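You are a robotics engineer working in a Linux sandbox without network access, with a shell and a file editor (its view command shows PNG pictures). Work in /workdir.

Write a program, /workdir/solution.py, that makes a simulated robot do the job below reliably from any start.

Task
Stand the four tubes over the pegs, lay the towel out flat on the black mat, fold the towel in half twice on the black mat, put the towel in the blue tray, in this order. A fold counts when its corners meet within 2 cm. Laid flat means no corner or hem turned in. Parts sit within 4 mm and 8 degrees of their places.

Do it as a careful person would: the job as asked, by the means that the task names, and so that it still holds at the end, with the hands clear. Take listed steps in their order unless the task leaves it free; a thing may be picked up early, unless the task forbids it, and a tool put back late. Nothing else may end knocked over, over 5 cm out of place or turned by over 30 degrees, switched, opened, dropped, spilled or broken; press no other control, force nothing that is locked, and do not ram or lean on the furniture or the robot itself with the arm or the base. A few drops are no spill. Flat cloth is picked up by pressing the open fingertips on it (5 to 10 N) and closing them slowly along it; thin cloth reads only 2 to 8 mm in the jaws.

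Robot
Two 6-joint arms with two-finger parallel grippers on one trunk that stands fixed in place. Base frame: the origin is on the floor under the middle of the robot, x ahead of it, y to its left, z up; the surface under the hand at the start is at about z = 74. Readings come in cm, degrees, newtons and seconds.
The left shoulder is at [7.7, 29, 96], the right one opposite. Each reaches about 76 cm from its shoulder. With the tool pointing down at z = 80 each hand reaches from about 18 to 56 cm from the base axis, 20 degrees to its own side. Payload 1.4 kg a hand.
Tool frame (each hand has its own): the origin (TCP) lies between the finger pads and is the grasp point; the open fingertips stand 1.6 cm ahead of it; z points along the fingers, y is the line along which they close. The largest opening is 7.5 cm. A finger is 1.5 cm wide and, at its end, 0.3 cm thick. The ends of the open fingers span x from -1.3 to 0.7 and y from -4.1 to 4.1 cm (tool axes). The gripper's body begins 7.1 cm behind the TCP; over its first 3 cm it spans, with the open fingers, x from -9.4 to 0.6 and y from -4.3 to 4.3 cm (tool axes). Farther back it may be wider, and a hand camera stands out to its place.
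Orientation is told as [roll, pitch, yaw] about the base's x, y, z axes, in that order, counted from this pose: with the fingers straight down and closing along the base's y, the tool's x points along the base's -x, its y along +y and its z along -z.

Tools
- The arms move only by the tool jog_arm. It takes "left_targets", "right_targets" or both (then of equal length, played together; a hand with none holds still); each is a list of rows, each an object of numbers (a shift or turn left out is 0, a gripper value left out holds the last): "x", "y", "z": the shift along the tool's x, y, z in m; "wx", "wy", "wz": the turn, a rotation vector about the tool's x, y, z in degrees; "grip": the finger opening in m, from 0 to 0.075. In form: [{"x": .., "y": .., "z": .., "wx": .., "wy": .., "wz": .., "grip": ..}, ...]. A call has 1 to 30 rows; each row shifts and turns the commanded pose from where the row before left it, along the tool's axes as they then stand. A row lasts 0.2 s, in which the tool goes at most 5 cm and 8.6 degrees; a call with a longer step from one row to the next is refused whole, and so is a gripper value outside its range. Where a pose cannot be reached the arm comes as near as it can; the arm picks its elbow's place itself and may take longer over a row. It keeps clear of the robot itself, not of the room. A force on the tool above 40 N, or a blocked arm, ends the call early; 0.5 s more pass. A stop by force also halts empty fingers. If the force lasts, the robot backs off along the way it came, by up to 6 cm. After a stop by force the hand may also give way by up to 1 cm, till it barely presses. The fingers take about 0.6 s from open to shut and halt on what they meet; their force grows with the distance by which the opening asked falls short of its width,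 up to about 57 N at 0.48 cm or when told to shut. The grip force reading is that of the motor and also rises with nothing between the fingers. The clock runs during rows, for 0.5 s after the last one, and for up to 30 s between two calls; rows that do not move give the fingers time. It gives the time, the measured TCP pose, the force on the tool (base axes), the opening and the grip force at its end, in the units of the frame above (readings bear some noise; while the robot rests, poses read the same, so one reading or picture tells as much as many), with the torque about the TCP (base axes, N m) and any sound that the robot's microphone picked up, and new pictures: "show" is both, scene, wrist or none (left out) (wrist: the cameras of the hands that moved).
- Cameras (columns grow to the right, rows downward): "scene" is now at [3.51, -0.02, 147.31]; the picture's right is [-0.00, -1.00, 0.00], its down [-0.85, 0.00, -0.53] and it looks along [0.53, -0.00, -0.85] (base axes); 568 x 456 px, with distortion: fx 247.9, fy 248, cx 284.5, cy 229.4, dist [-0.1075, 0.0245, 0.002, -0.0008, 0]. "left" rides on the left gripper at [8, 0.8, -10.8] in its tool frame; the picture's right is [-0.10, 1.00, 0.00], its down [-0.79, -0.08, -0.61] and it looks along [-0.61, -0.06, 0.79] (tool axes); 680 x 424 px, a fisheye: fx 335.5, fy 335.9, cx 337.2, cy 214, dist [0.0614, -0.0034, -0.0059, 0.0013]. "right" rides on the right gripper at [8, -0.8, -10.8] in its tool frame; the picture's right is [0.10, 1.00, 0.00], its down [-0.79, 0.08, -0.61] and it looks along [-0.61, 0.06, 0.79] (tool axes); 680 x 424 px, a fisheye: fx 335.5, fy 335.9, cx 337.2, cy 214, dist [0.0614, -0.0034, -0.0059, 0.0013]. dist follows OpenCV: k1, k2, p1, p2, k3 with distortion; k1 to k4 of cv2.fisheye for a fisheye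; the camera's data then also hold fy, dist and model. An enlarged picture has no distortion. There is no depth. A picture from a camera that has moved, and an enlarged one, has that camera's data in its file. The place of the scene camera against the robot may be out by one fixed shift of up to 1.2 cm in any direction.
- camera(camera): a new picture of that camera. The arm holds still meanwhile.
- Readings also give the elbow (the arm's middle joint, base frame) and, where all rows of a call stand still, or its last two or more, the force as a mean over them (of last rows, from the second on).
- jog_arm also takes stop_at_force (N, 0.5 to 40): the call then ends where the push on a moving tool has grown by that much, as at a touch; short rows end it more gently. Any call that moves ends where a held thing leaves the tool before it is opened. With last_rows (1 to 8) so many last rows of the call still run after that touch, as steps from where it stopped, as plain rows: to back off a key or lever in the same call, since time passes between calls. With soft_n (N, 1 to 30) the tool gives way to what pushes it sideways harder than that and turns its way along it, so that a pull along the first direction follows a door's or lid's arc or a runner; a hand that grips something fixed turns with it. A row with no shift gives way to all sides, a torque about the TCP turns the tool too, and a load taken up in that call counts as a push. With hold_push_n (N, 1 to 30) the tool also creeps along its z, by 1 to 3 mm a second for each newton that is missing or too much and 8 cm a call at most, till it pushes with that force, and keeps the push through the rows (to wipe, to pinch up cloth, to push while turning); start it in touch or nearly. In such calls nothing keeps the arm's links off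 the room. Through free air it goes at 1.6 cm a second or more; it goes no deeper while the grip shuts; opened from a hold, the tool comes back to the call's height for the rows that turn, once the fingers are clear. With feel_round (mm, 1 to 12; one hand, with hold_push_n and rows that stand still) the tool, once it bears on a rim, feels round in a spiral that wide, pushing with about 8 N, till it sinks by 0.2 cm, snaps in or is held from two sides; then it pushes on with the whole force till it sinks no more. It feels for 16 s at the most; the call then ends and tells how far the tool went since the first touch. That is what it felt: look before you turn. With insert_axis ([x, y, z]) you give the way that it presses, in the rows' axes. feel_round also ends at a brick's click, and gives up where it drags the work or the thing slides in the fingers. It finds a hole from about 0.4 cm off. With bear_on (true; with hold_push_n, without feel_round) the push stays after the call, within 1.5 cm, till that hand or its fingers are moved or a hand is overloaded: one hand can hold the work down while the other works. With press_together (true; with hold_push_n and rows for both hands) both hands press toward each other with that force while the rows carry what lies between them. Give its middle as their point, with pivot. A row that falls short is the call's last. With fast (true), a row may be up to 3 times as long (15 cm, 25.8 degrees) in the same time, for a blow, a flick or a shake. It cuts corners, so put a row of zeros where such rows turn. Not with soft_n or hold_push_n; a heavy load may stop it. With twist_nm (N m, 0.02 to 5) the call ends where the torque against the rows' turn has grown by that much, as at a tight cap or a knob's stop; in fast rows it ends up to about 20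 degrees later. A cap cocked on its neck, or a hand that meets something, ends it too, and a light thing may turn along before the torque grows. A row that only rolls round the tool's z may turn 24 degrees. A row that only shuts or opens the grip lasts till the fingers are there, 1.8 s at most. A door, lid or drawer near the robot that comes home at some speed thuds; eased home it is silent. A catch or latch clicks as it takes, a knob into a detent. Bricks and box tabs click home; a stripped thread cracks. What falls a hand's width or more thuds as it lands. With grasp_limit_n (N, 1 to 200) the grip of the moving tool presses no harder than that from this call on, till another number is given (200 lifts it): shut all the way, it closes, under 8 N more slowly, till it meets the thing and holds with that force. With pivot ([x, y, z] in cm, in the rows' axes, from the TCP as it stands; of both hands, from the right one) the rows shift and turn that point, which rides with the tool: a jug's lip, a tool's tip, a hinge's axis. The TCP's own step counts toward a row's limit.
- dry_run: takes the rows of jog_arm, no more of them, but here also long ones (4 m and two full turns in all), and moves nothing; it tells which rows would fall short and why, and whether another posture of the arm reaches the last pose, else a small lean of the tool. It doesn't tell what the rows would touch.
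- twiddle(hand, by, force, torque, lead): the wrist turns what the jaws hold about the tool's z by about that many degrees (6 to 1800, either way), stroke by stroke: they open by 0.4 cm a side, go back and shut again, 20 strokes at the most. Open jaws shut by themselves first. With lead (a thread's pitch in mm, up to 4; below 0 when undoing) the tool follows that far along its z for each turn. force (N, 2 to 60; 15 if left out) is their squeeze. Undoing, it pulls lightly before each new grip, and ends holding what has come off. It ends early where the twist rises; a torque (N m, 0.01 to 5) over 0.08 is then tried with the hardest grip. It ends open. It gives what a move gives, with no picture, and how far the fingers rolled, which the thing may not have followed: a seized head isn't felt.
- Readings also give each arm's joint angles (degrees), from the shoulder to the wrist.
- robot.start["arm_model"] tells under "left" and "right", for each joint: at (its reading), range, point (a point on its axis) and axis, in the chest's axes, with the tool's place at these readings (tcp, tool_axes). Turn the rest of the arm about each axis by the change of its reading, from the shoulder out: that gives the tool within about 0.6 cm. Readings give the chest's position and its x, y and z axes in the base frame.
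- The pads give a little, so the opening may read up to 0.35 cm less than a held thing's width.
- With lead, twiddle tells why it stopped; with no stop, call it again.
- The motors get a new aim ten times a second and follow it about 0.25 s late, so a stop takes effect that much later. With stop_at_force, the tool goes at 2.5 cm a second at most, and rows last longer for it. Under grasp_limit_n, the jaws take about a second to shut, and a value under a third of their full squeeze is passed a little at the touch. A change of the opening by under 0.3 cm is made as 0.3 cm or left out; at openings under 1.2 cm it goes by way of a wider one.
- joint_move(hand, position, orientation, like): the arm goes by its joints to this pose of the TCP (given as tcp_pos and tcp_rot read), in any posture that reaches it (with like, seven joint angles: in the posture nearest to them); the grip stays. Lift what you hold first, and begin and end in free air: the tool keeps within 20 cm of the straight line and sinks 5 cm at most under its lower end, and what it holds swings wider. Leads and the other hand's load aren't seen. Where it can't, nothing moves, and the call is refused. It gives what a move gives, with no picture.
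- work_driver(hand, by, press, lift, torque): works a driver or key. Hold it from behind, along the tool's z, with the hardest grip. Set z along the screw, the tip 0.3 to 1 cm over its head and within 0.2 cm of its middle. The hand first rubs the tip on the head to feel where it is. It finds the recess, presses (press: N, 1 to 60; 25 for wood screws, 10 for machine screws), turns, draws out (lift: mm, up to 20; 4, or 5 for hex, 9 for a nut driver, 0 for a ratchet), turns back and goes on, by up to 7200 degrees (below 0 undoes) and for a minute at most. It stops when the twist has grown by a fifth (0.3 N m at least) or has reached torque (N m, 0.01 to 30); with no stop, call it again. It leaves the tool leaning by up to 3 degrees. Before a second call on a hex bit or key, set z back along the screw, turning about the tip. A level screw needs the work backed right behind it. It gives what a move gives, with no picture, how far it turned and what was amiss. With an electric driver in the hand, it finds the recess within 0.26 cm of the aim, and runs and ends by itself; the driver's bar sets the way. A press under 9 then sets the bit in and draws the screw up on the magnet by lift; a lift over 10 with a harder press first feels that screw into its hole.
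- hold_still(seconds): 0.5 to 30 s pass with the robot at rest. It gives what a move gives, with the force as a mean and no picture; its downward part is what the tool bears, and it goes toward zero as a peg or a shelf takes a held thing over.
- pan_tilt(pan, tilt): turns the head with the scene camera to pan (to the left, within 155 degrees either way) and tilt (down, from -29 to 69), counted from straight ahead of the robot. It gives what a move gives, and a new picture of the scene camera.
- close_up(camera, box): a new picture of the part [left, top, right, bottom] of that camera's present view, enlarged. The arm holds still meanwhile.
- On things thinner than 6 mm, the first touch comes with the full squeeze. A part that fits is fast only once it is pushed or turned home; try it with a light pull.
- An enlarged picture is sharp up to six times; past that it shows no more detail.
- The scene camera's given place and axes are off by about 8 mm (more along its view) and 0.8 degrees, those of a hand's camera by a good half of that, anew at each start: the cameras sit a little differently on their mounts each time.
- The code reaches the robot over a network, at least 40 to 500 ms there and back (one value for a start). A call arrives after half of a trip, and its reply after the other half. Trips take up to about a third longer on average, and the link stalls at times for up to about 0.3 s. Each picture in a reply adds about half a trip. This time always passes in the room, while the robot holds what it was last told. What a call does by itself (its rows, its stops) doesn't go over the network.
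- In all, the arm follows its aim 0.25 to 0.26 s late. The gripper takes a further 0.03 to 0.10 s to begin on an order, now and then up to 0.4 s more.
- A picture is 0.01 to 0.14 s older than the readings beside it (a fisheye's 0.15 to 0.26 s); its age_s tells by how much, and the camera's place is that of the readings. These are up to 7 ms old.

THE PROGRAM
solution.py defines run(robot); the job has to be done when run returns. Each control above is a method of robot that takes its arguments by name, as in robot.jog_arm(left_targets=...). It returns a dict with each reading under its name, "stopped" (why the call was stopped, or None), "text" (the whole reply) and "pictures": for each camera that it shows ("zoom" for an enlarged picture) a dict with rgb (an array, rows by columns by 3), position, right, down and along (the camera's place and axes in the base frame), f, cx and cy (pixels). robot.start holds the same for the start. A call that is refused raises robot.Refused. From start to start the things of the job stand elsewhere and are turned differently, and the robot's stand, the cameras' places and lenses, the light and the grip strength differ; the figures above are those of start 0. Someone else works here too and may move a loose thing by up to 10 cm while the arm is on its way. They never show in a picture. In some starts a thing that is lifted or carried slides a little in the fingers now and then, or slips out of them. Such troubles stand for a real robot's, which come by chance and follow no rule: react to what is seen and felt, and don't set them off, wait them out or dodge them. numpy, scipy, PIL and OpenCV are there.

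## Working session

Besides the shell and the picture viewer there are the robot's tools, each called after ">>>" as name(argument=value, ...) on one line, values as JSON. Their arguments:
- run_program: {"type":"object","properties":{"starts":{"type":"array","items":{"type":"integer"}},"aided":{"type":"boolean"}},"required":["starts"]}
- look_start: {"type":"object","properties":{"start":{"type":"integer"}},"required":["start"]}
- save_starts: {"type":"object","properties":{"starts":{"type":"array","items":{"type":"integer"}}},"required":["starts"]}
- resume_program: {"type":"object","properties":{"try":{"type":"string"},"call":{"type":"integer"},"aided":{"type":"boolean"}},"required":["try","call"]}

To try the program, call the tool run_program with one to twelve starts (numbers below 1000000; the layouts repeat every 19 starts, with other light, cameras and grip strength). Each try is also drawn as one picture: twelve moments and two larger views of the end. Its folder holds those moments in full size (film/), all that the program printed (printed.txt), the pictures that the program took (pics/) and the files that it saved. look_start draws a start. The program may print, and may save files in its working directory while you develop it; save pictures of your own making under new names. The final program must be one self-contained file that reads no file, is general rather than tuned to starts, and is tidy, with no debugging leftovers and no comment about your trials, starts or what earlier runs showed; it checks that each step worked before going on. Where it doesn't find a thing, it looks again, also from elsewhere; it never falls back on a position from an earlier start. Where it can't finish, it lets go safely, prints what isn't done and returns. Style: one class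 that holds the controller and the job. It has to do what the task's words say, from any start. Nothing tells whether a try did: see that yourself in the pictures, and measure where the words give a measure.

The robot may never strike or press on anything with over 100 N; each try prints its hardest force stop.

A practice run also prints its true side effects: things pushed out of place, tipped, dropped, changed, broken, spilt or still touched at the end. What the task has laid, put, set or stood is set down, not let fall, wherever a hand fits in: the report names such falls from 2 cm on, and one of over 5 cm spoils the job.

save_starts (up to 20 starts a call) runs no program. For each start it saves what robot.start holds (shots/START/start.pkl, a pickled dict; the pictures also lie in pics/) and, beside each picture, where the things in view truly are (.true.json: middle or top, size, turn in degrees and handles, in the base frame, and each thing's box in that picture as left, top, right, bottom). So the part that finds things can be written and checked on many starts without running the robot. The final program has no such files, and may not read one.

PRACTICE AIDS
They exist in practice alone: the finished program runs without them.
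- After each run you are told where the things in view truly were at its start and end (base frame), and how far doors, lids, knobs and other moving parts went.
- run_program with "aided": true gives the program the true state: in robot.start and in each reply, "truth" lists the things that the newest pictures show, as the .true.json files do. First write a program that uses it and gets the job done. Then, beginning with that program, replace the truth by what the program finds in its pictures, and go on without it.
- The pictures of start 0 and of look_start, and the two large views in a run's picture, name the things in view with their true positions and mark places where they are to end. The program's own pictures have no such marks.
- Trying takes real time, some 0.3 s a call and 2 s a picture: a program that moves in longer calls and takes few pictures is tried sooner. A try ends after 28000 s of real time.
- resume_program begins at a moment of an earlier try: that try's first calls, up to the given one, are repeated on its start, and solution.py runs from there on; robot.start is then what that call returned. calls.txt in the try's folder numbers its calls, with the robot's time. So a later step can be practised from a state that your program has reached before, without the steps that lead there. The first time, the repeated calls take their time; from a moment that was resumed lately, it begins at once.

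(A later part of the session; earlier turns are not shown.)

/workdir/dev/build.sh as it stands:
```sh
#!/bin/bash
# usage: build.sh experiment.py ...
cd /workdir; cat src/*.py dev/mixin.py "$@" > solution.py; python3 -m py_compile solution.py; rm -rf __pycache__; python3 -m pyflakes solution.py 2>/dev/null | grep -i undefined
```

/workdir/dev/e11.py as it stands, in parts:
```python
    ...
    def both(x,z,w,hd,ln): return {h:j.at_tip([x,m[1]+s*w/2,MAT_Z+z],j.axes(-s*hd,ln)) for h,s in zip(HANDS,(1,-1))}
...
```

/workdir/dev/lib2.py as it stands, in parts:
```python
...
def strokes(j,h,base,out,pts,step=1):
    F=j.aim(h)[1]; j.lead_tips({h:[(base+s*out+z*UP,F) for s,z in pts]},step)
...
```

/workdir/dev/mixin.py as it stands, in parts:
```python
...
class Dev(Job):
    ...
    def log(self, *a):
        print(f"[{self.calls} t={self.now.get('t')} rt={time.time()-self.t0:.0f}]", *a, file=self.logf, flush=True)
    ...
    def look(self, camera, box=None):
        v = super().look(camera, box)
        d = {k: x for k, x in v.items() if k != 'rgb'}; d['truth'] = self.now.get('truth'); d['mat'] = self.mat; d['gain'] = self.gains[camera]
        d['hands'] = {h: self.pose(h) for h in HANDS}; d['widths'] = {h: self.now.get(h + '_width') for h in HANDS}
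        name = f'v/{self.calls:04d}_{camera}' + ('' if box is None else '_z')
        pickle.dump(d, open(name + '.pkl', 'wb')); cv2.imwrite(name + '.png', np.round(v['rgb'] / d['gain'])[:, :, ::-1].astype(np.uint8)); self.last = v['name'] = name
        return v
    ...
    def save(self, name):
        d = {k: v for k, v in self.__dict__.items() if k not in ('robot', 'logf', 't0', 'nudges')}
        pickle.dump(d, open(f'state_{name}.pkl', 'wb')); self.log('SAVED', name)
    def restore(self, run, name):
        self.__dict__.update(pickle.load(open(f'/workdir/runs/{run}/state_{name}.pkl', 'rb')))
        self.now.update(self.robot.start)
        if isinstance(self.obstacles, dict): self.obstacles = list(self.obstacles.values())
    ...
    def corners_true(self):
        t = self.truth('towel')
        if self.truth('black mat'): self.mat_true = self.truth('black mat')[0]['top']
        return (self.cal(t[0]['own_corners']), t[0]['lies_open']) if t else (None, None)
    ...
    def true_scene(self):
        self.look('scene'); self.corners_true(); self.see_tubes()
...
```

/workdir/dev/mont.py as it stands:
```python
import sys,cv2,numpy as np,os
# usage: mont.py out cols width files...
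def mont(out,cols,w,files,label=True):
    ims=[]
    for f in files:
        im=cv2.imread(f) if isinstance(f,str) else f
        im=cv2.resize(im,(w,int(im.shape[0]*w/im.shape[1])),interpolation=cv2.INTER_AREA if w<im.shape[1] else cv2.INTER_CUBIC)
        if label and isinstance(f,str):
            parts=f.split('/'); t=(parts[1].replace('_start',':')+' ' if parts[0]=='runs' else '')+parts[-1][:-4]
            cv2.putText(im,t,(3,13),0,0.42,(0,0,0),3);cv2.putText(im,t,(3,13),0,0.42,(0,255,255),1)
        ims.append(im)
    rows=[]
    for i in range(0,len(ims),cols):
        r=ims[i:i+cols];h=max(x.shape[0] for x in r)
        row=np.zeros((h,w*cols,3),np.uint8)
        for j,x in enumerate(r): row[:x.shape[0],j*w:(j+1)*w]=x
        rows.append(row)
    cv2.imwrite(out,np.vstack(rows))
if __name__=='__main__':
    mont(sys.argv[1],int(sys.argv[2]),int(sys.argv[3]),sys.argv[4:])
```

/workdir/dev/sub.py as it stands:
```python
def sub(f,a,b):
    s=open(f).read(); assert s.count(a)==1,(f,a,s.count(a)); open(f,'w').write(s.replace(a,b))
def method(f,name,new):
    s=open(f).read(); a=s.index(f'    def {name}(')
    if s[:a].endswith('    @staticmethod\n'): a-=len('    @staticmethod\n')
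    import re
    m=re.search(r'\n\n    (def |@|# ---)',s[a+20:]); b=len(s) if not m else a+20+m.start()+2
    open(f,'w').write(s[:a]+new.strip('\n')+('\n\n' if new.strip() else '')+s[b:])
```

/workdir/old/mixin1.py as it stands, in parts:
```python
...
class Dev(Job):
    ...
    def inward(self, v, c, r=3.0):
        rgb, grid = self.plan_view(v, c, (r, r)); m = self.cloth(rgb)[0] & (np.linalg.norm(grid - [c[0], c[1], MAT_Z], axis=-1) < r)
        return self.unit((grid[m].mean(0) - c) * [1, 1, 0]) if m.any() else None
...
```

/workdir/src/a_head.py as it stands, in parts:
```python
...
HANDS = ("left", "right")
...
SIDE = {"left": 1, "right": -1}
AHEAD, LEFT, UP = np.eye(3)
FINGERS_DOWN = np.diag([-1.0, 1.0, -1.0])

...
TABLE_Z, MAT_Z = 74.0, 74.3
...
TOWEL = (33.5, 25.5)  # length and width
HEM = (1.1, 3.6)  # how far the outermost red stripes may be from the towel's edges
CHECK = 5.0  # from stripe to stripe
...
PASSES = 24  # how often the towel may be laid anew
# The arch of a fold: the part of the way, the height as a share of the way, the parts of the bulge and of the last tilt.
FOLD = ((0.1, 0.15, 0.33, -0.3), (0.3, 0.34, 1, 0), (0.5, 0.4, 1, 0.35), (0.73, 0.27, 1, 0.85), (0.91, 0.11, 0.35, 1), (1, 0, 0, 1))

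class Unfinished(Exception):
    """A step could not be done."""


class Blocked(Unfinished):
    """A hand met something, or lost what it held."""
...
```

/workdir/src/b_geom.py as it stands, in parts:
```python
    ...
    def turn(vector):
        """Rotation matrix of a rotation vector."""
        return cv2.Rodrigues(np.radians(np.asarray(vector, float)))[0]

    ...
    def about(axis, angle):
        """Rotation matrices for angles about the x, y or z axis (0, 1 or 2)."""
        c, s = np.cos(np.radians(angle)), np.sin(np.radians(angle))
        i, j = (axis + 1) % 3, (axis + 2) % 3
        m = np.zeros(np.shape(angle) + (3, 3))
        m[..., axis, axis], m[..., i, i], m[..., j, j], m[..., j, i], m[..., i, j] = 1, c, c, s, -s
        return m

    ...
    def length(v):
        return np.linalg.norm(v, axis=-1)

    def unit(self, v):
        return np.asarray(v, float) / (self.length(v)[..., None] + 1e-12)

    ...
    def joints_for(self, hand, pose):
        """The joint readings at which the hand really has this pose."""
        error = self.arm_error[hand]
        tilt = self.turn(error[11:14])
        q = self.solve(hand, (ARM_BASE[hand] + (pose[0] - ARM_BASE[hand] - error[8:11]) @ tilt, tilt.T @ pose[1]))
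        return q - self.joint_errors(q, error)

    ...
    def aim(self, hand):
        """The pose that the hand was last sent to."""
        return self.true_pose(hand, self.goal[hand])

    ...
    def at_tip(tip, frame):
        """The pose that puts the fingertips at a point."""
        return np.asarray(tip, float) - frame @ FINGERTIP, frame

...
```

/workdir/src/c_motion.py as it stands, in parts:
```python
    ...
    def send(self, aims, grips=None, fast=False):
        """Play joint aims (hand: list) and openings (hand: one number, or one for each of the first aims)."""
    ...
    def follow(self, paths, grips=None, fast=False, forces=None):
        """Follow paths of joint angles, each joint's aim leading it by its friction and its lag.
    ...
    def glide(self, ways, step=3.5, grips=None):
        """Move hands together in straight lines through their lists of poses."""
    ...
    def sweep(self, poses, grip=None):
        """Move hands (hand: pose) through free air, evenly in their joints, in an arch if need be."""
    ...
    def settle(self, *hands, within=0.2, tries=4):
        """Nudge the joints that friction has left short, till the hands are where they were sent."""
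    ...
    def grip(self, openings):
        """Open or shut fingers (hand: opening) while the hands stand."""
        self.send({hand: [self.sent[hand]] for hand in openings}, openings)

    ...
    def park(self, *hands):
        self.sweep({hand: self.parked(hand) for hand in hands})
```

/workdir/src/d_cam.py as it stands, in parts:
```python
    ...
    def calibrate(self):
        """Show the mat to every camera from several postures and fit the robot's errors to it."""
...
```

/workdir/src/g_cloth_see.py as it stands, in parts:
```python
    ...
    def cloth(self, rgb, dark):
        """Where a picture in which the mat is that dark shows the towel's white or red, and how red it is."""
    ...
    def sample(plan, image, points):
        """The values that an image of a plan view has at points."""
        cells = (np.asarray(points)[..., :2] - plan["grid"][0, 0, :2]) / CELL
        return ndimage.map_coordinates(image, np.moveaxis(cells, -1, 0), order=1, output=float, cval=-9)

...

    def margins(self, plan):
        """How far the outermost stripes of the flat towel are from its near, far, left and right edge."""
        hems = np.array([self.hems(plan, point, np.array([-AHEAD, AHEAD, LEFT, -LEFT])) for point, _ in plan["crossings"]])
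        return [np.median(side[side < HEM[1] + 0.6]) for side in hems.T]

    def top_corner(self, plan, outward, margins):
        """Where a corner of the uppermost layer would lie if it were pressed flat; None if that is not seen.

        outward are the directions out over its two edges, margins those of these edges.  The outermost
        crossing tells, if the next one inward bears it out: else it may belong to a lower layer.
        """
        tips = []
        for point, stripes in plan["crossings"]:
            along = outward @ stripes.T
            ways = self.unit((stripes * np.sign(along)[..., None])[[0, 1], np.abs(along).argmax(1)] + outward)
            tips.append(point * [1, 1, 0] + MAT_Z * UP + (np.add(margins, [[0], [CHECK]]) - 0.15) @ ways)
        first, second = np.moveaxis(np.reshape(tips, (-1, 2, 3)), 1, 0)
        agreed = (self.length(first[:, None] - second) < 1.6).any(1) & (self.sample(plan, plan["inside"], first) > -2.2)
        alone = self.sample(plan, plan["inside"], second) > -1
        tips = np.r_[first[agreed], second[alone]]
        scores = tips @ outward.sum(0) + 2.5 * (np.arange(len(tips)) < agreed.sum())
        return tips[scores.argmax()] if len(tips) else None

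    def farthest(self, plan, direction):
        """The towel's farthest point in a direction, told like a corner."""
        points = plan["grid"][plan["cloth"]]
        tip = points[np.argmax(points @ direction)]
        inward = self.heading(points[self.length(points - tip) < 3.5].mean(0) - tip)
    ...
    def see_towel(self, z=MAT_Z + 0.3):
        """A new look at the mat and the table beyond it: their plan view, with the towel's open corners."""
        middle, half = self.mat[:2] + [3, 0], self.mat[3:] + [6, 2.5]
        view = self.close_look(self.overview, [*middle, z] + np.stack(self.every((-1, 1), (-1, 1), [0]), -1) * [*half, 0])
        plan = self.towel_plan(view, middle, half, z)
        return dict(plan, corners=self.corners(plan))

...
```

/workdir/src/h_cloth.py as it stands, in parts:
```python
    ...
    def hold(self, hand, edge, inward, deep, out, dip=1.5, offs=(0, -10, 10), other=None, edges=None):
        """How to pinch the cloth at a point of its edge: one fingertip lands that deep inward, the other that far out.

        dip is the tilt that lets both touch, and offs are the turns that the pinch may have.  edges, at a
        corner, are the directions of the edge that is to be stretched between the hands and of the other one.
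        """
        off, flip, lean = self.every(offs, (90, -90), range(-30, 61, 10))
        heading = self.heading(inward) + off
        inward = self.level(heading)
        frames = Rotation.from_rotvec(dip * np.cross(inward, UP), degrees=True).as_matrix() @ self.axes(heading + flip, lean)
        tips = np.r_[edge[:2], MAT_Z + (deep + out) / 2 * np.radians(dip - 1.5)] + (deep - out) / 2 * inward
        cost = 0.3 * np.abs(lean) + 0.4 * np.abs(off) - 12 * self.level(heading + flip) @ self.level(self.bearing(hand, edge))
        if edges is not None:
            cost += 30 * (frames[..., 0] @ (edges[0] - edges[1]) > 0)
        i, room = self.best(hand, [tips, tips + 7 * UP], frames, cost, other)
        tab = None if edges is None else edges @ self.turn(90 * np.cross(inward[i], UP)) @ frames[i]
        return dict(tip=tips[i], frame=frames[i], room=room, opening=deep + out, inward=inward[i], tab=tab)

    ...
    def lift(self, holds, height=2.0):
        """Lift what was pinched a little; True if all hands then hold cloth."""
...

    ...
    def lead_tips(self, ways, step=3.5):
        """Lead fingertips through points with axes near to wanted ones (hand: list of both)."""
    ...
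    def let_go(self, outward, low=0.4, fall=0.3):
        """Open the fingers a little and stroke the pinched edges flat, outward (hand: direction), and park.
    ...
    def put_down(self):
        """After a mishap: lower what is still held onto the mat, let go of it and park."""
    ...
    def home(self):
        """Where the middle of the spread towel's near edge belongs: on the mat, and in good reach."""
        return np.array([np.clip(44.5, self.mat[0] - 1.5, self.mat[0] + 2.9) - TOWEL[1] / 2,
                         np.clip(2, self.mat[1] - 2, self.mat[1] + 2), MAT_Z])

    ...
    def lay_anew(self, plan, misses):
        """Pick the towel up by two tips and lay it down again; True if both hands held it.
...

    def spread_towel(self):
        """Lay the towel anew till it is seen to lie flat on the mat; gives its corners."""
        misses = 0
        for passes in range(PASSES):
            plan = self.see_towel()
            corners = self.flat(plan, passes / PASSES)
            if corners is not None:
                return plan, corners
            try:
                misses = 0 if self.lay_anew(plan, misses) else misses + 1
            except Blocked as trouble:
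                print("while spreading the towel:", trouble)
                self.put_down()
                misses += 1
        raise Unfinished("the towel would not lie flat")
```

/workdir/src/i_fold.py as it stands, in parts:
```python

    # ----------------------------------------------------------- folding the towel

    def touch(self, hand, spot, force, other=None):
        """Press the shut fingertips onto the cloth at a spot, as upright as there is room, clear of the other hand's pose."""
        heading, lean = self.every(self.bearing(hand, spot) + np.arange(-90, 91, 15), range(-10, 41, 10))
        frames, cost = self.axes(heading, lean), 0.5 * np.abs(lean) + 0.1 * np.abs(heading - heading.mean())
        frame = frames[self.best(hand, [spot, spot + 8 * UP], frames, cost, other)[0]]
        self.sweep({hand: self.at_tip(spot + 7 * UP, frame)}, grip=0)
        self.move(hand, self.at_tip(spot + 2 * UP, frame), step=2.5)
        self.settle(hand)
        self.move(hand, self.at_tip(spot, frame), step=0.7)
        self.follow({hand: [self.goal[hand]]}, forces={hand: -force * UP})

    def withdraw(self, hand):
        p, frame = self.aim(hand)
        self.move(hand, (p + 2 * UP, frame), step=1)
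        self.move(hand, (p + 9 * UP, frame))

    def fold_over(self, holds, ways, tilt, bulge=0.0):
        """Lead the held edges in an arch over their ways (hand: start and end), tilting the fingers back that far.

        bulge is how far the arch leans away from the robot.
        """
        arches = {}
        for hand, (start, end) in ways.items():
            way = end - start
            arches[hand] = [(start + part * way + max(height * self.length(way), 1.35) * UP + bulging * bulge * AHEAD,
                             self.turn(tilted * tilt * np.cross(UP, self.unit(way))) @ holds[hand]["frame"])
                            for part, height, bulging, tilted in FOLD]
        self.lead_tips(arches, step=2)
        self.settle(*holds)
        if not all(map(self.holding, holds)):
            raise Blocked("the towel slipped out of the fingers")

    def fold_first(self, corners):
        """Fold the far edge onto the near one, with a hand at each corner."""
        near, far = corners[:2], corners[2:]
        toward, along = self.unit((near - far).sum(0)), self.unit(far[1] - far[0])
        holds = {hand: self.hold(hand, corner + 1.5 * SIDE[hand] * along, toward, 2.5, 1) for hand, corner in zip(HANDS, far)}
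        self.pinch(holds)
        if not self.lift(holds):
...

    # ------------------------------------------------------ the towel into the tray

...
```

View /workdir/pics/m.png

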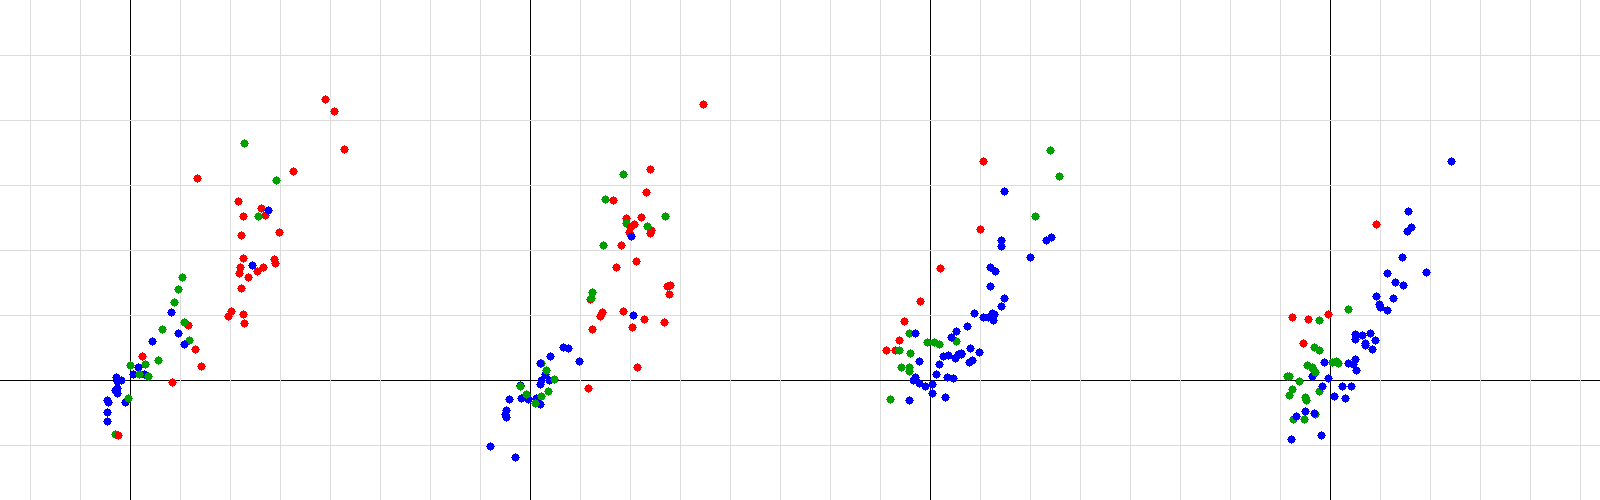

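```bash
cd /workdir; cp -r src src_bak_0800; cat dev/sub.py; cat > dev/p1.py <<'EOF'
exec(open('/workdir/dev/sub.py').read())
G,H,I,A='src/g_cloth_see.py','src/h_cloth.py','src/i_fold.py','src/a_head.py'
sub(A,'FINGERS_DOWN = np.diag','SIDES = np.array([-AHEAD, AHEAD, LEFT, -LEFT])  # of the spread towel: near, far, left, right\nCORNERS = np.array([[0, 2], [0, 3], [1, 2], [1, 3]])  # the sides that meet in each\nFINGERS_DOWN = np.diag')
method(G,'margins','''    def margins(self, plan):
        """How far the outermost stripes of the spread towel are from its SIDES."""
        hems = np.array([self.hems(plan, point, SIDES) for point, _ in plan["crossings"]]).reshape(-1, 4)
        return np.array([np.median(side[side < HEM[1] + 0.6]) if (side < HEM[1] + 0.6).any() else 0 for side in hems.T])
''')
method(G,'top_corner','''    def top_corner(self, plan, outward, margins):
        """Where a corner of the uppermost layer would lie if it were pressed flat, and how much of that was seen.

        outward are the directions out over its two edges, and margins those of these edges.  Each of the
        four crossings that are nearest to the corner tells where it is.
        """
        checks, weights = np.array([[0, 0], [1, 0], [0, 1], [1, 1]]), np.array([0.55, 0.18, 0.18, 0.09])
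        tips = []
        for point, stripes in plan["crossings"]:
            along = outward @ stripes.T
            ways = self.unit((stripes * np.sign(along)[..., None])[[0, 1], np.abs(along).argmax(1)] + outward)
            tips.append(point * [1, 1, 0] + MAT_Z * UP + (margins + CHECK * checks - 0.1) @ ways)
        tips, weights = np.reshape(tips, (-1, 3)), np.tile(weights, len(tips))
        votes = weights * (self.length(tips[:, None] - tips) < 1.6)
        seen = votes.sum(1)
        tips = votes @ tips / seen[:, None]
        likely = ((votes > 0).sum(1) > 1) & (self.sample(plan, plan["inside"], tips) > np.where(seen > 0.5, -2.3, -1.8))
        if not likely.any():
            return np.full(3, np.nan), 0
        best = np.argmax(np.where(likely, tips @ outward.sum(0) + 2.5 * seen, -np.inf))
        return tips[best], seen[best]
''')
method(G,'flat','''    def spread(self, plan):
        """If the towel lies open and square to the mat: its CORNERS, how much of each tip is missing, and its margins."""
        if plan["area"] < 0.95 * TOWEL[0] * TOWEL[1]:
            return None
        margins = self.margins(plan)
        corners = np.array([self.top_corner(plan, SIDES[sides], margins[sides])[0] for sides in CORNERS])
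        sides = np.r_[corners[::2, 1] - corners[1::2, 1] - TOWEL[0], corners[2:, 0] - corners[:2, 0] - TOWEL[1]]
        if not np.all(np.abs(sides) < 1.5):
            return None
        return dict(corners=corners, missing=-self.sample(plan, plan["inside"], corners), margins=margins, area=plan["area"])

    def ready_to_fold(self, towel, leeway):
        """Whether the open towel lies flat, on the mat and in reach.

        It is a little out of square, and should lean to the right: the second fold takes that back.
        """
        corners = towel["corners"]
        off_mat = np.abs((corners[:, :2] - self.mat[:2]) @ self.about(2, self.mat[2])[:2, :2]) - self.mat[3:]
        lean = (corners[2:] - corners[:2]).mean(0) @ self.unit((corners[::2] - corners[1::2]).sum(0))
        return (towel["missing"].max() < 0.6 + 0.4 * leeway and towel["area"] > (0.98 - 0.01 * leeway) * TOWEL[0] * TOWEL[1]
                and off_mat.max() < -0.3 and corners[:, 0].min() > 27 - leeway and lean < 0.3 + 2 * leeway ** 2)
''')
method(H,'pinch','''    def press(self, holds, force):
        """Set the open fingertips down and press them on."""
        def above(height):
            return {hand: self.at_tip(hold["tip"] + height * UP, hold["frame"]) for hand, hold in holds.items()}

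        self.sweep(above(6), grip=max(hold["opening"] for hold in holds.values()))
        self.glide({hand: [pose] for hand, pose in above(1.4).items()}, step=2.5)
        self.settle(*holds, within=0.25, tries=3)
        self.glide({hand: [pose] for hand, pose in above(0).items()}, step=0.7)
        self.follow({hand: [self.goal[hand]] for hand in holds}, forces=dict.fromkeys(holds, -force * UP))

    def pinch(self, holds, force=10.0):
        """Press the open fingertips down and close them slowly along the cloth."""
        self.press(holds, force)
        openings = np.r_[np.arange(max(hold["opening"] for hold in holds.values()) - 0.33, 0.8, -0.33), 0, 0]
        try:
            self.send({hand: [self.sent[hand]] * len(openings) for hand in holds}, dict.fromkeys(holds, openings))
        except Blocked:  # cloth that shifts between the closing fingers is taken for lost
            self.grip(dict.fromkeys(holds, 0))
        self.tabs.update({hand: hold["tab"] for hand, hold in holds.items()})

    def slide(self, holds, openings, force, push):
        """Open or close the pressed fingers so that the inner one stays put and only the outer one slides.

        push is the first guess of the force, inward, that this takes.
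        """
        first = max(hold["opening"] for hold in holds.values())
        off = {hand: (self.tip(hand) - hold["tip"]) @ hold["inward"] for hand, hold in holds.items()}
        pushes = dict.fromkeys(holds, push)
        for opening in openings:
            paths = {}
            for hand, hold in holds.items():
                tip = hold["tip"] + off[hand] * hold["inward"] + (first - max(opening, 0.6)) / 2 * hold["closing"]
                paths[hand] = [self.joints_for(hand, self.at_tip(tip, hold["frame"]))]
            forces = {hand: pushes[hand] * hold["inward"] - force * UP for hand, hold in holds.items()}
            try:
                self.follow(paths, dict.fromkeys(holds, opening), forces=forces)
            except Blocked:  # cloth that shifts between the fingers is taken for lost
                self.follow(paths, dict.fromkeys(holds, opening), forces=forces)
            for hand, hold in holds.items():
                gone = (self.tip(hand) - hold["tip"]) @ hold["inward"] - off[hand]
                pushes[hand] += 3 * ((first - self.now[hand + "_width"]) / 2 - gone)
        self.follow({hand: [self.joints_for(hand, self.at_tip(self.tip(hand), hold["frame"]))] for hand, hold in holds.items()})

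    def gather(self, holds, force=5.0):
        """Pinch an edge without shifting the cloth: the outer finger sweeps it against the inner one."""
        self.press(holds, force)
        self.slide(holds, np.r_[np.arange(max(hold["opening"] for hold in holds.values()) - 0.5, 0.9, -0.5), 0], force, 0.55 * force)
        self.tabs.update({hand: hold["tab"] for hand, hold in holds.items()})

    def smooth(self, strokes, reach, dip=4.0, force=5.0):
        """Hold the cloth down with one finger and stroke it flat with the other (hand: spot and direction)."""
        holds = {hand: self.hold(hand, spot, -out, 0, 0.6, -dip, offs=(0, -15, 15)) for hand, (spot, out) in strokes.items()}
        for hand, hold in holds.items():
            hold["tip"][2] = strokes[hand][0][2]
        self.press(holds, force)
        self.slide(holds, np.linspace(0.6, reach, int(reach) + 1)[1:], force, -0.3 * force)
        self.rise(*holds)

    def rise(self, *hands):
        """Take the fingers straight up off the cloth."""
        for height, step in ((1.5, 0.8), (4, 3)):
            self.glide({hand: [(self.aim(hand)[0] + height * UP, self.aim(hand)[1])] for hand in hands}, step)

    def smooth_corners(self, corners, height):
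        """Stroke near corners (hand: where the tip belongs) out along their diagonals, and park."""
        outward = {hand: self.unit(SIDE[hand] * LEFT - AHEAD) for hand in corners}
        self.smooth({hand: (tip - 4.6 * outward[hand] + height * UP, outward[hand]) for hand, tip in corners.items()}, 4.6,
                    self.P["cdip"])
        self.park(*corners)
''')
sub(H,'''        return dict(tip=tips[i], frame=frames[i], room=room, opening=deep + out, inward=inward[i], tab=tab)''',
'''        return dict(tip=tips[i], frame=frames[i], room=room, opening=deep + out, inward=inward[i], tab=tab,
                    closing=inward[i] + np.radians(min(dip, 0)) * UP)''')
method(H,'spread_towel','''    def spread_towel(self):
        """Lay the towel anew, and stroke its curled corners out, till it is seen to lie flat on the mat."""
        misses = 0
        for passes in range(PASSES):
            try:
                plan = self.see_towel()
                towel = self.spread(plan)
                if towel and towel["missing"][:2].max() > 0.45:
                    self.smooth_corners({hand: towel["corners"][i] for i, hand in enumerate(HANDS) if towel["missing"][i] > 0.45}, 0)
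                    plan = self.see_towel()
                    towel = self.spread(plan)
                if towel and self.ready_to_fold(towel, passes / PASSES):
                    return towel
                misses = 0 if self.lay_anew(plan, misses) else misses + 1
            except Blocked as trouble:
                print("while spreading the towel:", trouble)
                self.put_down()
                misses += 1
        raise Unfinished("the towel would not lie flat")
''')
sub(H,'''np.clip(2, self.mat[1] - 2, self.mat[1] + 2), MAT_Z])''','''np.clip(2, self.mat[1] - 1, self.mat[1] + 2), MAT_Z])''')
s=open(I).read(); t=s[s.index('    # ------------------------------------------------------ the towel into'):]
open(I,'w').write('''
    # ----------------------------------------------------------- folding the towel

    def fold_over(self, holds, ways, arch, tilt):
        """Lead the held edges over their ways (hand: start and end), tilting the fingers back that far."""
        paths = {}
        for hand, (start, end) in ways.items():
            way = end - start
            paths[hand] = [(start + part * way + max(height * self.length(way), 1.4) * UP,
                            self.turn(tilted * tilt * np.cross(UP, self.unit(way))) @ holds[hand]["frame"])
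                           for part, height, tilted in arch]
        self.lead_tips(paths, step=2)
        self.settle(*holds)
        if not all(map(self.holding, holds)):
            raise Blocked("the towel slipped out of the fingers")

    def release(self, *hands):
        self.grip(dict.fromkeys(hands, 3))
        self.rise(*hands)
        self.tabs.clear()

    def fold_first(self, corners):
        """Fold the far edge onto the near one, with a hand at each corner."""
        near, far = corners[:2], corners[2:]
        toward, along = self.unit((near - far).sum(0)), self.unit(far[1] - far[0])
        holds = {hand: self.hold(hand, corner + self.P["inset"] * SIDE[hand] * along, toward, 2.7, 0.9, offs=[0]) for hand, corner in zip(HANDS, far)}
        self.gather(holds)
        starts = {hand: np.r_[self.tip(hand)[:2], MAT_Z] for hand in HANDS}
        if not self.lift(holds, 1):
            self.let_go(dict.fromkeys(HANDS, -toward))
            return False
        along = self.unit(near[1] - near[0])
        across = self.length(starts["left"] - starts["right"]) / 2 * along
        aside = ((starts["left"] + starts["right"]) / 2 - far.mean(0)) @ along + self.P["bias"]
        ends = {hand: near.mean(0) + aside * along - SIDE[hand] * across - self.P["short"] * np.cross(along, UP) for hand in HANDS}
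        self.fold_over(holds, {hand: (starts[hand], ends[hand]) for hand in HANDS}, ARCH, self.P["tilt1"])
        self.release(*HANDS)
        self.mark("open1")
        self.smooth_corners(dict(zip(HANDS, near + self.P["bias"] * along)), 0.2)
        return True

    def fold_second(self, left, right):
        """Fold the left end onto the right one, given the near corners of both."""
        along = self.unit(right - left)
        holds = {"left": self.hold("left", left + self.P["a"] * np.cross(UP, along), along, 3.5, 0.8, 3, offs=[0])}
        self.gather(holds)
        start = np.r_[self.tip("left")[:2], MAT_Z]
        if not self.lift(holds, 0.8):
            self.let_go({"left": -along}, low=0.8)
            return False
        end = right + (start - left) - ((start - left) @ along + self.P["extra"]) * along
        self.fold_over(holds, {"left": (start, end)}, PEEL, self.P["tilt2"])
        self.release("left")
        self.mark("open2")
        self.smooth({"left": (end - 4.3 * along + 0.4 * UP, along)}, 7.4, self.P["idip"], 7)
        self.park("left")
        return True

'''+t)
s=open(A).read(); a=s.index('# The arch of a fold'); b=s.index('\n\n\nclass Unfinished')
open(A,'w').write(s[:a]+'''# The ways of the two folds: the part of the way, the height as a share of the way, and the part of the last tilt.
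ARCH = ((0.1, 0.15, -0.3), (0.3, 0.34, 0), (0.5, 0.4, 0.35), (0.73, 0.27, 0.85), (0.91, 0.11, 1), (1, 0, 1))
PEEL = ((0.07, 0.08, 0), (0.17, 0.12, 0.1), (0.33, 0.14, 0.4), (0.8, 0.13, 1), (0.95, 0.07, 1), (1, 0, 1))'''+s[b:])
EOF
python3 dev/p1.py; cat > dev/bench.py <<'EOF'
import json
def layers(j):
    C=j.corners_true()[0]
    return None if C is None else C[j.order][[1,3,2,0]]
def R(x): return None if x is None else np.round(np.nan_to_num(x,nan=99),2).tolist()
def rec(j,tag,**kw):
    L=layers(j); j.log('REC',json.dumps(dict(tag=tag,round=j.round,P=j.P,pic=j.last,L=R(L),**{k:R(v) for k,v in kw.items()})))
def mark(j,tag): j.look('scene'); rec(j,tag,tips=[j.tip(h) for h in HANDS])
Dev.mark=mark
def folds(j,t):
    F,m=t['corners'],t['margins']; T=j.corners_true()[0]; j.order=np.linalg.norm(F[:,None]-T,axis=2).argmin(1)
    rec(j,'flat',F=F,m=m,missing=t['missing']); j.towel=t; j.save(f'flat{j.round}')
    j.tag='fold1'
    if not j.fold_first(F): return j.log('MISS fold1')
    plan=j.see_towel(); T=[j.top_corner(plan,SIDES[[0,b]],m[[1,b]]) for b in (2,3)]
    rec(j,'fold1',TL=T[0][0],TR=T[1][0],seen=[T[0][1],T[1][1]],area=plan['area']); j.save(f'fold1{j.round}')
    j.tag='fold2'
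    if not j.fold_second(F[0],F[1]): return j.log('MISS fold2')
    plan=j.see_towel(MAT_Z+0.7); T=j.top_corner(plan,SIDES[[0,3]],m[[0,2]])
    rec(j,'fold2',T=T[0],seen=T[1],area=plan['area']); j.save(f'fold2{j.round}')
def once(j):
    j.tag='see'; folds(j,j.spread_towel())
def bench(j):
    j.P=params(j.no); j.calibrate(); j.true_scene(); j.save('cal'); j.round=0
    while j.now['t']<UNTIL:
        j.P=params(j.no+j.round*5)
        try: once(j)
        except Blocked: j.put_down()
        j.round+=1
EOF
cat > dev/e46.py <<'EOF'
def params(n): return dict(cdip=3,inset=1.5,bias=0.3,short=2.7,tilt1=15,a=6.4,extra=3.6,tilt2=10,idip=6)
def main(j):
    j.restore('065_start45','flat'); j.round=0; j.P=params(0); j.tag='see'; t=j.spread(j.see_towel()); j.log(t)
    j.smooth_corners(dict(zip(HANDS,t['corners'])),0); t=j.spread(j.see_towel()); j.log(t); folds(j,t)
EOF
dev/build.sh dev/bench.py dev/e46.py
```

```text
def sub(f,a,b):
    s=open(f).read(); assert s.count(a)==1,(f,a,s.count(a)); open(f,'w').write(s.replace(a,b))
def method(f,name,new):
    s=open(f).read(); a=s.index(f'    def {name}(')
    if s[:a].endswith('    @staticmethod\n'): a-=len('    @staticmethod\n')
    import re
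    m=re.search(r'\n\n    (def |@|# ---)',s[a+20:]); b=len(s) if not m else a+20+m.start()+2
    open(f,'w').write(s[:a]+new.strip('\n')+('\n\n' if new.strip() else '')+s[b:])
```

>>> resume_program(try="065_start45", call=205, aided=true)

```text
start 45: the program ran to its end; ended at 493 s after 94 calls; force stops 0; side effects: none; picture: runs/129_start45/film.png
truly, at the start (base frame, cm): peg drainer middle [55.0, -24.6, 76.5], turned -86.0 degrees; rinsed tube middle [61.5, -34.4, 77.3], turned -159.0 degrees; rinsed tube middle [44.9, -22.8, 77.3], turned 165.0 degrees; rinsed tube middle [37.8, -25.8, 77.3], turned -52.0 degrees; rinsed tube middle [35.7, -33.3, 77.3], turned -124.0 degrees; towel middle [55.4, 40.7, 75.9], its own corners [[50.9, 46.1, 77.2], [50.3, 31.8, 74.5], [63.6, 32.1, 74.5], [62.6, 49.1, 74.8]], 30% lying open; black mat top [43.0, 3.5, 74.3], turned -90.0 degrees; tray top [33.5, 39.2, 74.4], turned -93.0 degrees; blue tray middle [33.5, 39.2, 75.1], turned -93.0 degrees; low tub middle [55.8, 40.6, 76.0], turned -88.0 degrees
truly, at the end (base frame, cm): peg drainer middle [55.0, -24.6, 76.5], turned -86.0 degrees; rinsed tube middle [61.5, -34.4, 77.3], turned -159.0 degrees; rinsed tube middle [44.9, -22.8, 77.3], turned 165.0 degrees; rinsed tube middle [37.8, -25.8, 77.3], turned -52.0 degrees; rinsed tube middle [35.7, -33.3, 77.3], turned -124.0 degrees; towel middle [35.8, -5.8, 75.0], its own corners [[29.7, -14.5, 74.7], [30.7, -13.0, 76.1], [30.3, -14.0, 76.2], [30.4, -13.5, 75.7]], 26% lying open; black mat top [43.0, 3.5, 74.3], turned -90.0 degrees; tray top [33.5, 39.2, 74.4], turned -93.0 degrees; blue tray middle [33.5, 39.2, 75.1], turned -93.0 degrees; low tub middle [55.8, 40.6, 76.0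], turned -88.0 degrees
```

```bash
cd /workdir; grep -v "corners [0-9]\|SAVED" runs/129*/log.txt | sed 's/"P": {[^}]*}, //; s/, /,/g' | cut -c1-300;  python3 dev/mont.py pics/m.png 4 500 runs/129*/v/*_z.png
```

```text
[206 t=358.7 rt=1] shot v/0206_scene_z see [[29.0,-14.9,75.0],[29.2,18.6,75.6],[54.1,19.8,74.4],[54.4,-13.5,74.4]] 1.0 [33.51 24.96 33.3  25.45]
[206 t=358.7 rt=1] {'corners': array([[ 28.62, 18.48, 74.3 ],
       [ 29.21,-14.74, 74.3 ],
       [ 54.24, 19.43, 74.3 ],
       [ 54.86,-13.69, 74.3 ]]),'missing': array([ 0.84,-0.14, 0.06, 0.51]),'margins': array([3.1 ,2.55,1.55,2.4 ]),'area': np.float64(853.8700000000001)}
[222 t=382.8 rt=29] shot v/0222_scene_z see [[28.9,-15.0,74.8],[29.0,18.6,75.4],[54.1,19.8,74.4],[54.4,-13.5,74.4]] 1.0 [33.61 25.15 33.3  25.55]
[222 t=382.8 rt=29] {'corners': array([[ 28.66, 18.42, 74.3 ],
       [ 29.19,-14.79, 74.3 ],
       [ 54.24, 19.43, 74.3 ],
       [ 54.81,-13.72, 74.3 ]]),'missing': array([ 0.6 ,-0.29, 0.06, 0.47]),'margins': array([3.1 ,2.55,1.55,2.4 ]),'area': np.float64(856.6100000000001)}
[222 t=382.8 rt=29] REC {"tag": "flat","round": 0,"pic": "v/0222_scene_z","L": [[28.85,-15.0,74.8],[54.36,-13.54,74.4],[54.15,19.76,74.4],[29.04,18.6,75.4]],"F": [[28.66,18.42,74.3],[29.19,-14.79,74.3],[54.24,19.43,74.3],[54.81,-13.72,74.3]],"m": [3.1,2.55,1.55,2.4],"missing": [0.6,-0.29,0.06,0.47]}
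[237 t=403.4 rt=52] PINCH True room 4.6 at [53.37 17.9  74.3 ] left tip [51.9  18.44 75.14] err [-0.21  0.18 -0.29] z [-0.03  0.01 -1.  ] x [-0.03  1.    0.01] F [-1.3  0.  -4.7] w 0.26 g 13.5
[237 t=403.4 rt=52] PINCH True room 2.0 at [ 53.89 -12.26  74.3 ] right tip [ 52.44 -12.22  75.44] err [-0.05 -0.08 -0.06] z [-0.04  0.34 -0.94] x [ 0.02 -0.94 -0.34] F [ 3.7  0.4 -3.8] w 0.26 g 10.7
[244 t=414.4 rt=70] REC {"tag": "open1","round": 0,"pic": "v/0244_scene","L": [[28.95,-15.1,74.8],[31.75,-14.31,76.1],[29.24,18.5,76.4],[28.74,18.6,75.1]],"tips": [[31.43,17.15,81.36],[31.81,-13.58,81.49]]}
[259 t=439.4 rt=101] shot v/0259_scene_z fold1 [[28.9,-15.1,74.7],[28.6,18.6,74.9],[28.2,18.7,75.7],[30.4,-14.6,76.2]] 0.52 [33.7   0.9  33.38  2.18]
[259 t=439.4 rt=101] REC {"tag": "fold1","round": 0,"pic": "v/0259_scene_z","L": [[28.85,-15.1,74.7],[30.35,-14.61,76.2],[28.24,18.71,75.7],[28.64,18.6,74.9]],"TL": [28.15,18.77,74.3],"TR": [29.26,-14.74,74.3],"seen": [1.0,1.0],"area": 439.92}
[274 t=458.7 rt=130] PINCH True room 6.8 at [35.08 17.17 74.36] left tip [34.82 15.91 75.11] err [-0.1   0.22 -0.04] z [-0.   -0.05 -1.  ] x [-1.   -0.03  0.  ] F [-0.9 -0.1 -3.9] w 0.36 g 10.9
[283 t=471.1 rt=159] REC {"tag": "open2","round": 0,"pic": "v/0283_scene","L": [[28.85,-15.1,74.7],[29.56,-14.2,75.7],[29.45,-14.8,76.5],[30.16,-14.11,76.5]],"tips": [[34.83,-10.36,80.25],[18.83,-34.8,94.62]]}
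[299 t=493.1 rt=200] shot v/0299_scene_z fold2 [[28.9,-15.1,74.7],[29.9,-13.6,76.1],[29.5,-14.6,76.2],[29.6,-14.1,75.7]] 0.26 [2.28 1.08 0.71 1.58]
[299 t=493.1 rt=200] REC {"tag": "fold2","round": 0,"pic": "v/0299_scene_z","L": [[28.85,-15.1,74.7],[29.56,-14.1,75.7],[29.45,-14.6,76.2],[29.86,-13.6,76.1]],"T": [29.27,-13.36,74.3],"seen": 1.0,"area": 209.36}
```

View /workdir/pics/m.png

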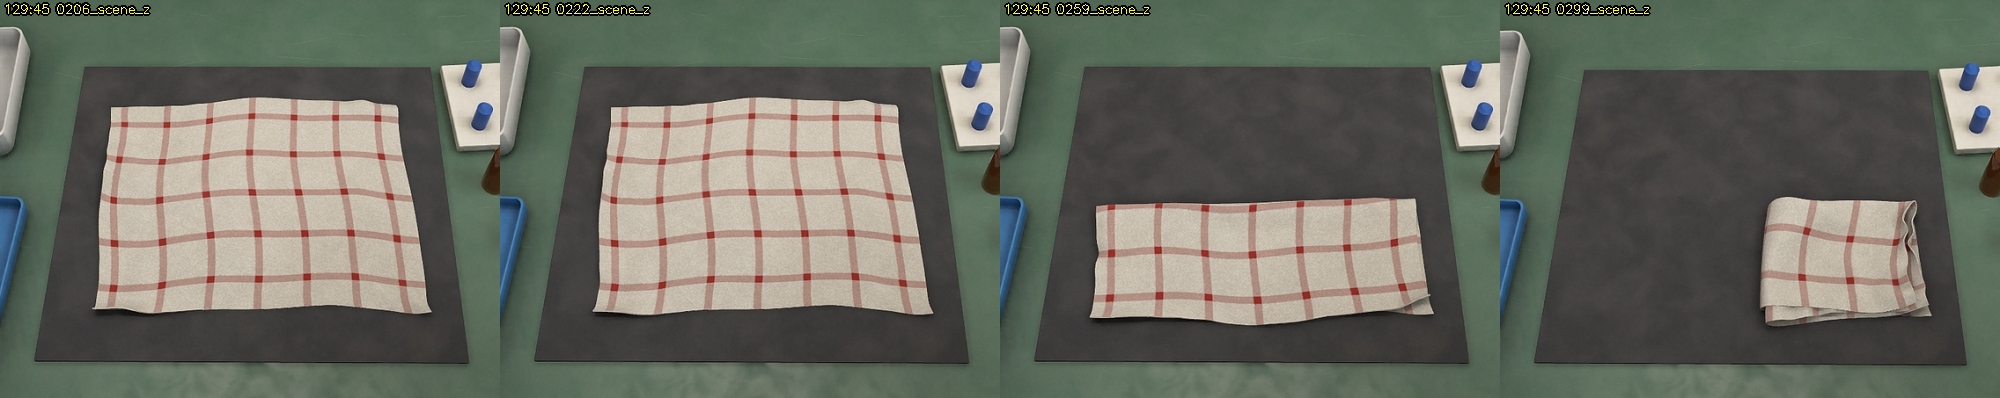

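```bash
cd /workdir; cat > dev/p2.py <<'EOF'
exec(open('/workdir/dev/sub.py').read())
G,H,I,A='src/g_cloth_see.py','src/h_cloth.py','src/i_fold.py','src/a_head.py'
sub(H,'''    def rise(self, *hands):''','''    def pat(self, hems):
        """Press hems flat (hand: a point of the hem and the direction out over it)."""
        holds = {hand: self.hold(hand, point, -out, 1.4, -0.4, offs=(0, -15, 15)) for hand, (point, out) in hems.items()}
        self.press(holds, 8)
        self.rise(*holds)

    def rise(self, *hands):''')
sub(H,'''                    self.P["cdip"])
''','''                    self.P["cdip"])
        self.pat({hand: (tip - 0.2 * outward[hand], outward[hand]) for hand, tip in corners.items()})
''')
method(H,'rise','''    def rise(self, *hands):
        """Take the fingers straight up off the cloth."""
        self.glide({hand: [(self.aim(hand)[0] + height * UP, self.aim(hand)[1]) for height in (0.5, 1.5, 5)] for hand in hands}, 2)
''')
sub(H,'.max() > 0.45:','.max() > 0.65:'); sub(H,'[i] > 0.45}','[i] > 0.65}')
sub(G,'(towel["missing"].max() < 0.6 + 0.4 * leeway and','((towel["missing"] - [0.8, 0.8, 0.6, 0.6]).max() < 0.3 * leeway and')
sub(I,'''7.4, self.P["idip"], 7)
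''','''7.4, self.P["idip"], 7)
        self.mark("iron2")
        self.pat({"left": (end + self.P["extra"] * along, along)})
        self.pat({"left": (right + 1.0 * np.cross(UP, along), along)})
''')
EOF
python3 dev/p2.py; cat > dev/e45.py <<'EOF'
UNTIL=800
def params(n): return dict(cdip=(2,3.5)[n%2],inset=(1.5,2.5)[n//2%2],bias=0.0,short=2.7,tilt1=15,a=(6.4,5.2)[n//2%2],extra=3.2,tilt2=(10,0,20)[n%3],idip=(4,6)[n//3%2])
main=bench
EOF
dev/build.sh dev/bench.py dev/e45.py
```

```text
(no output)
```

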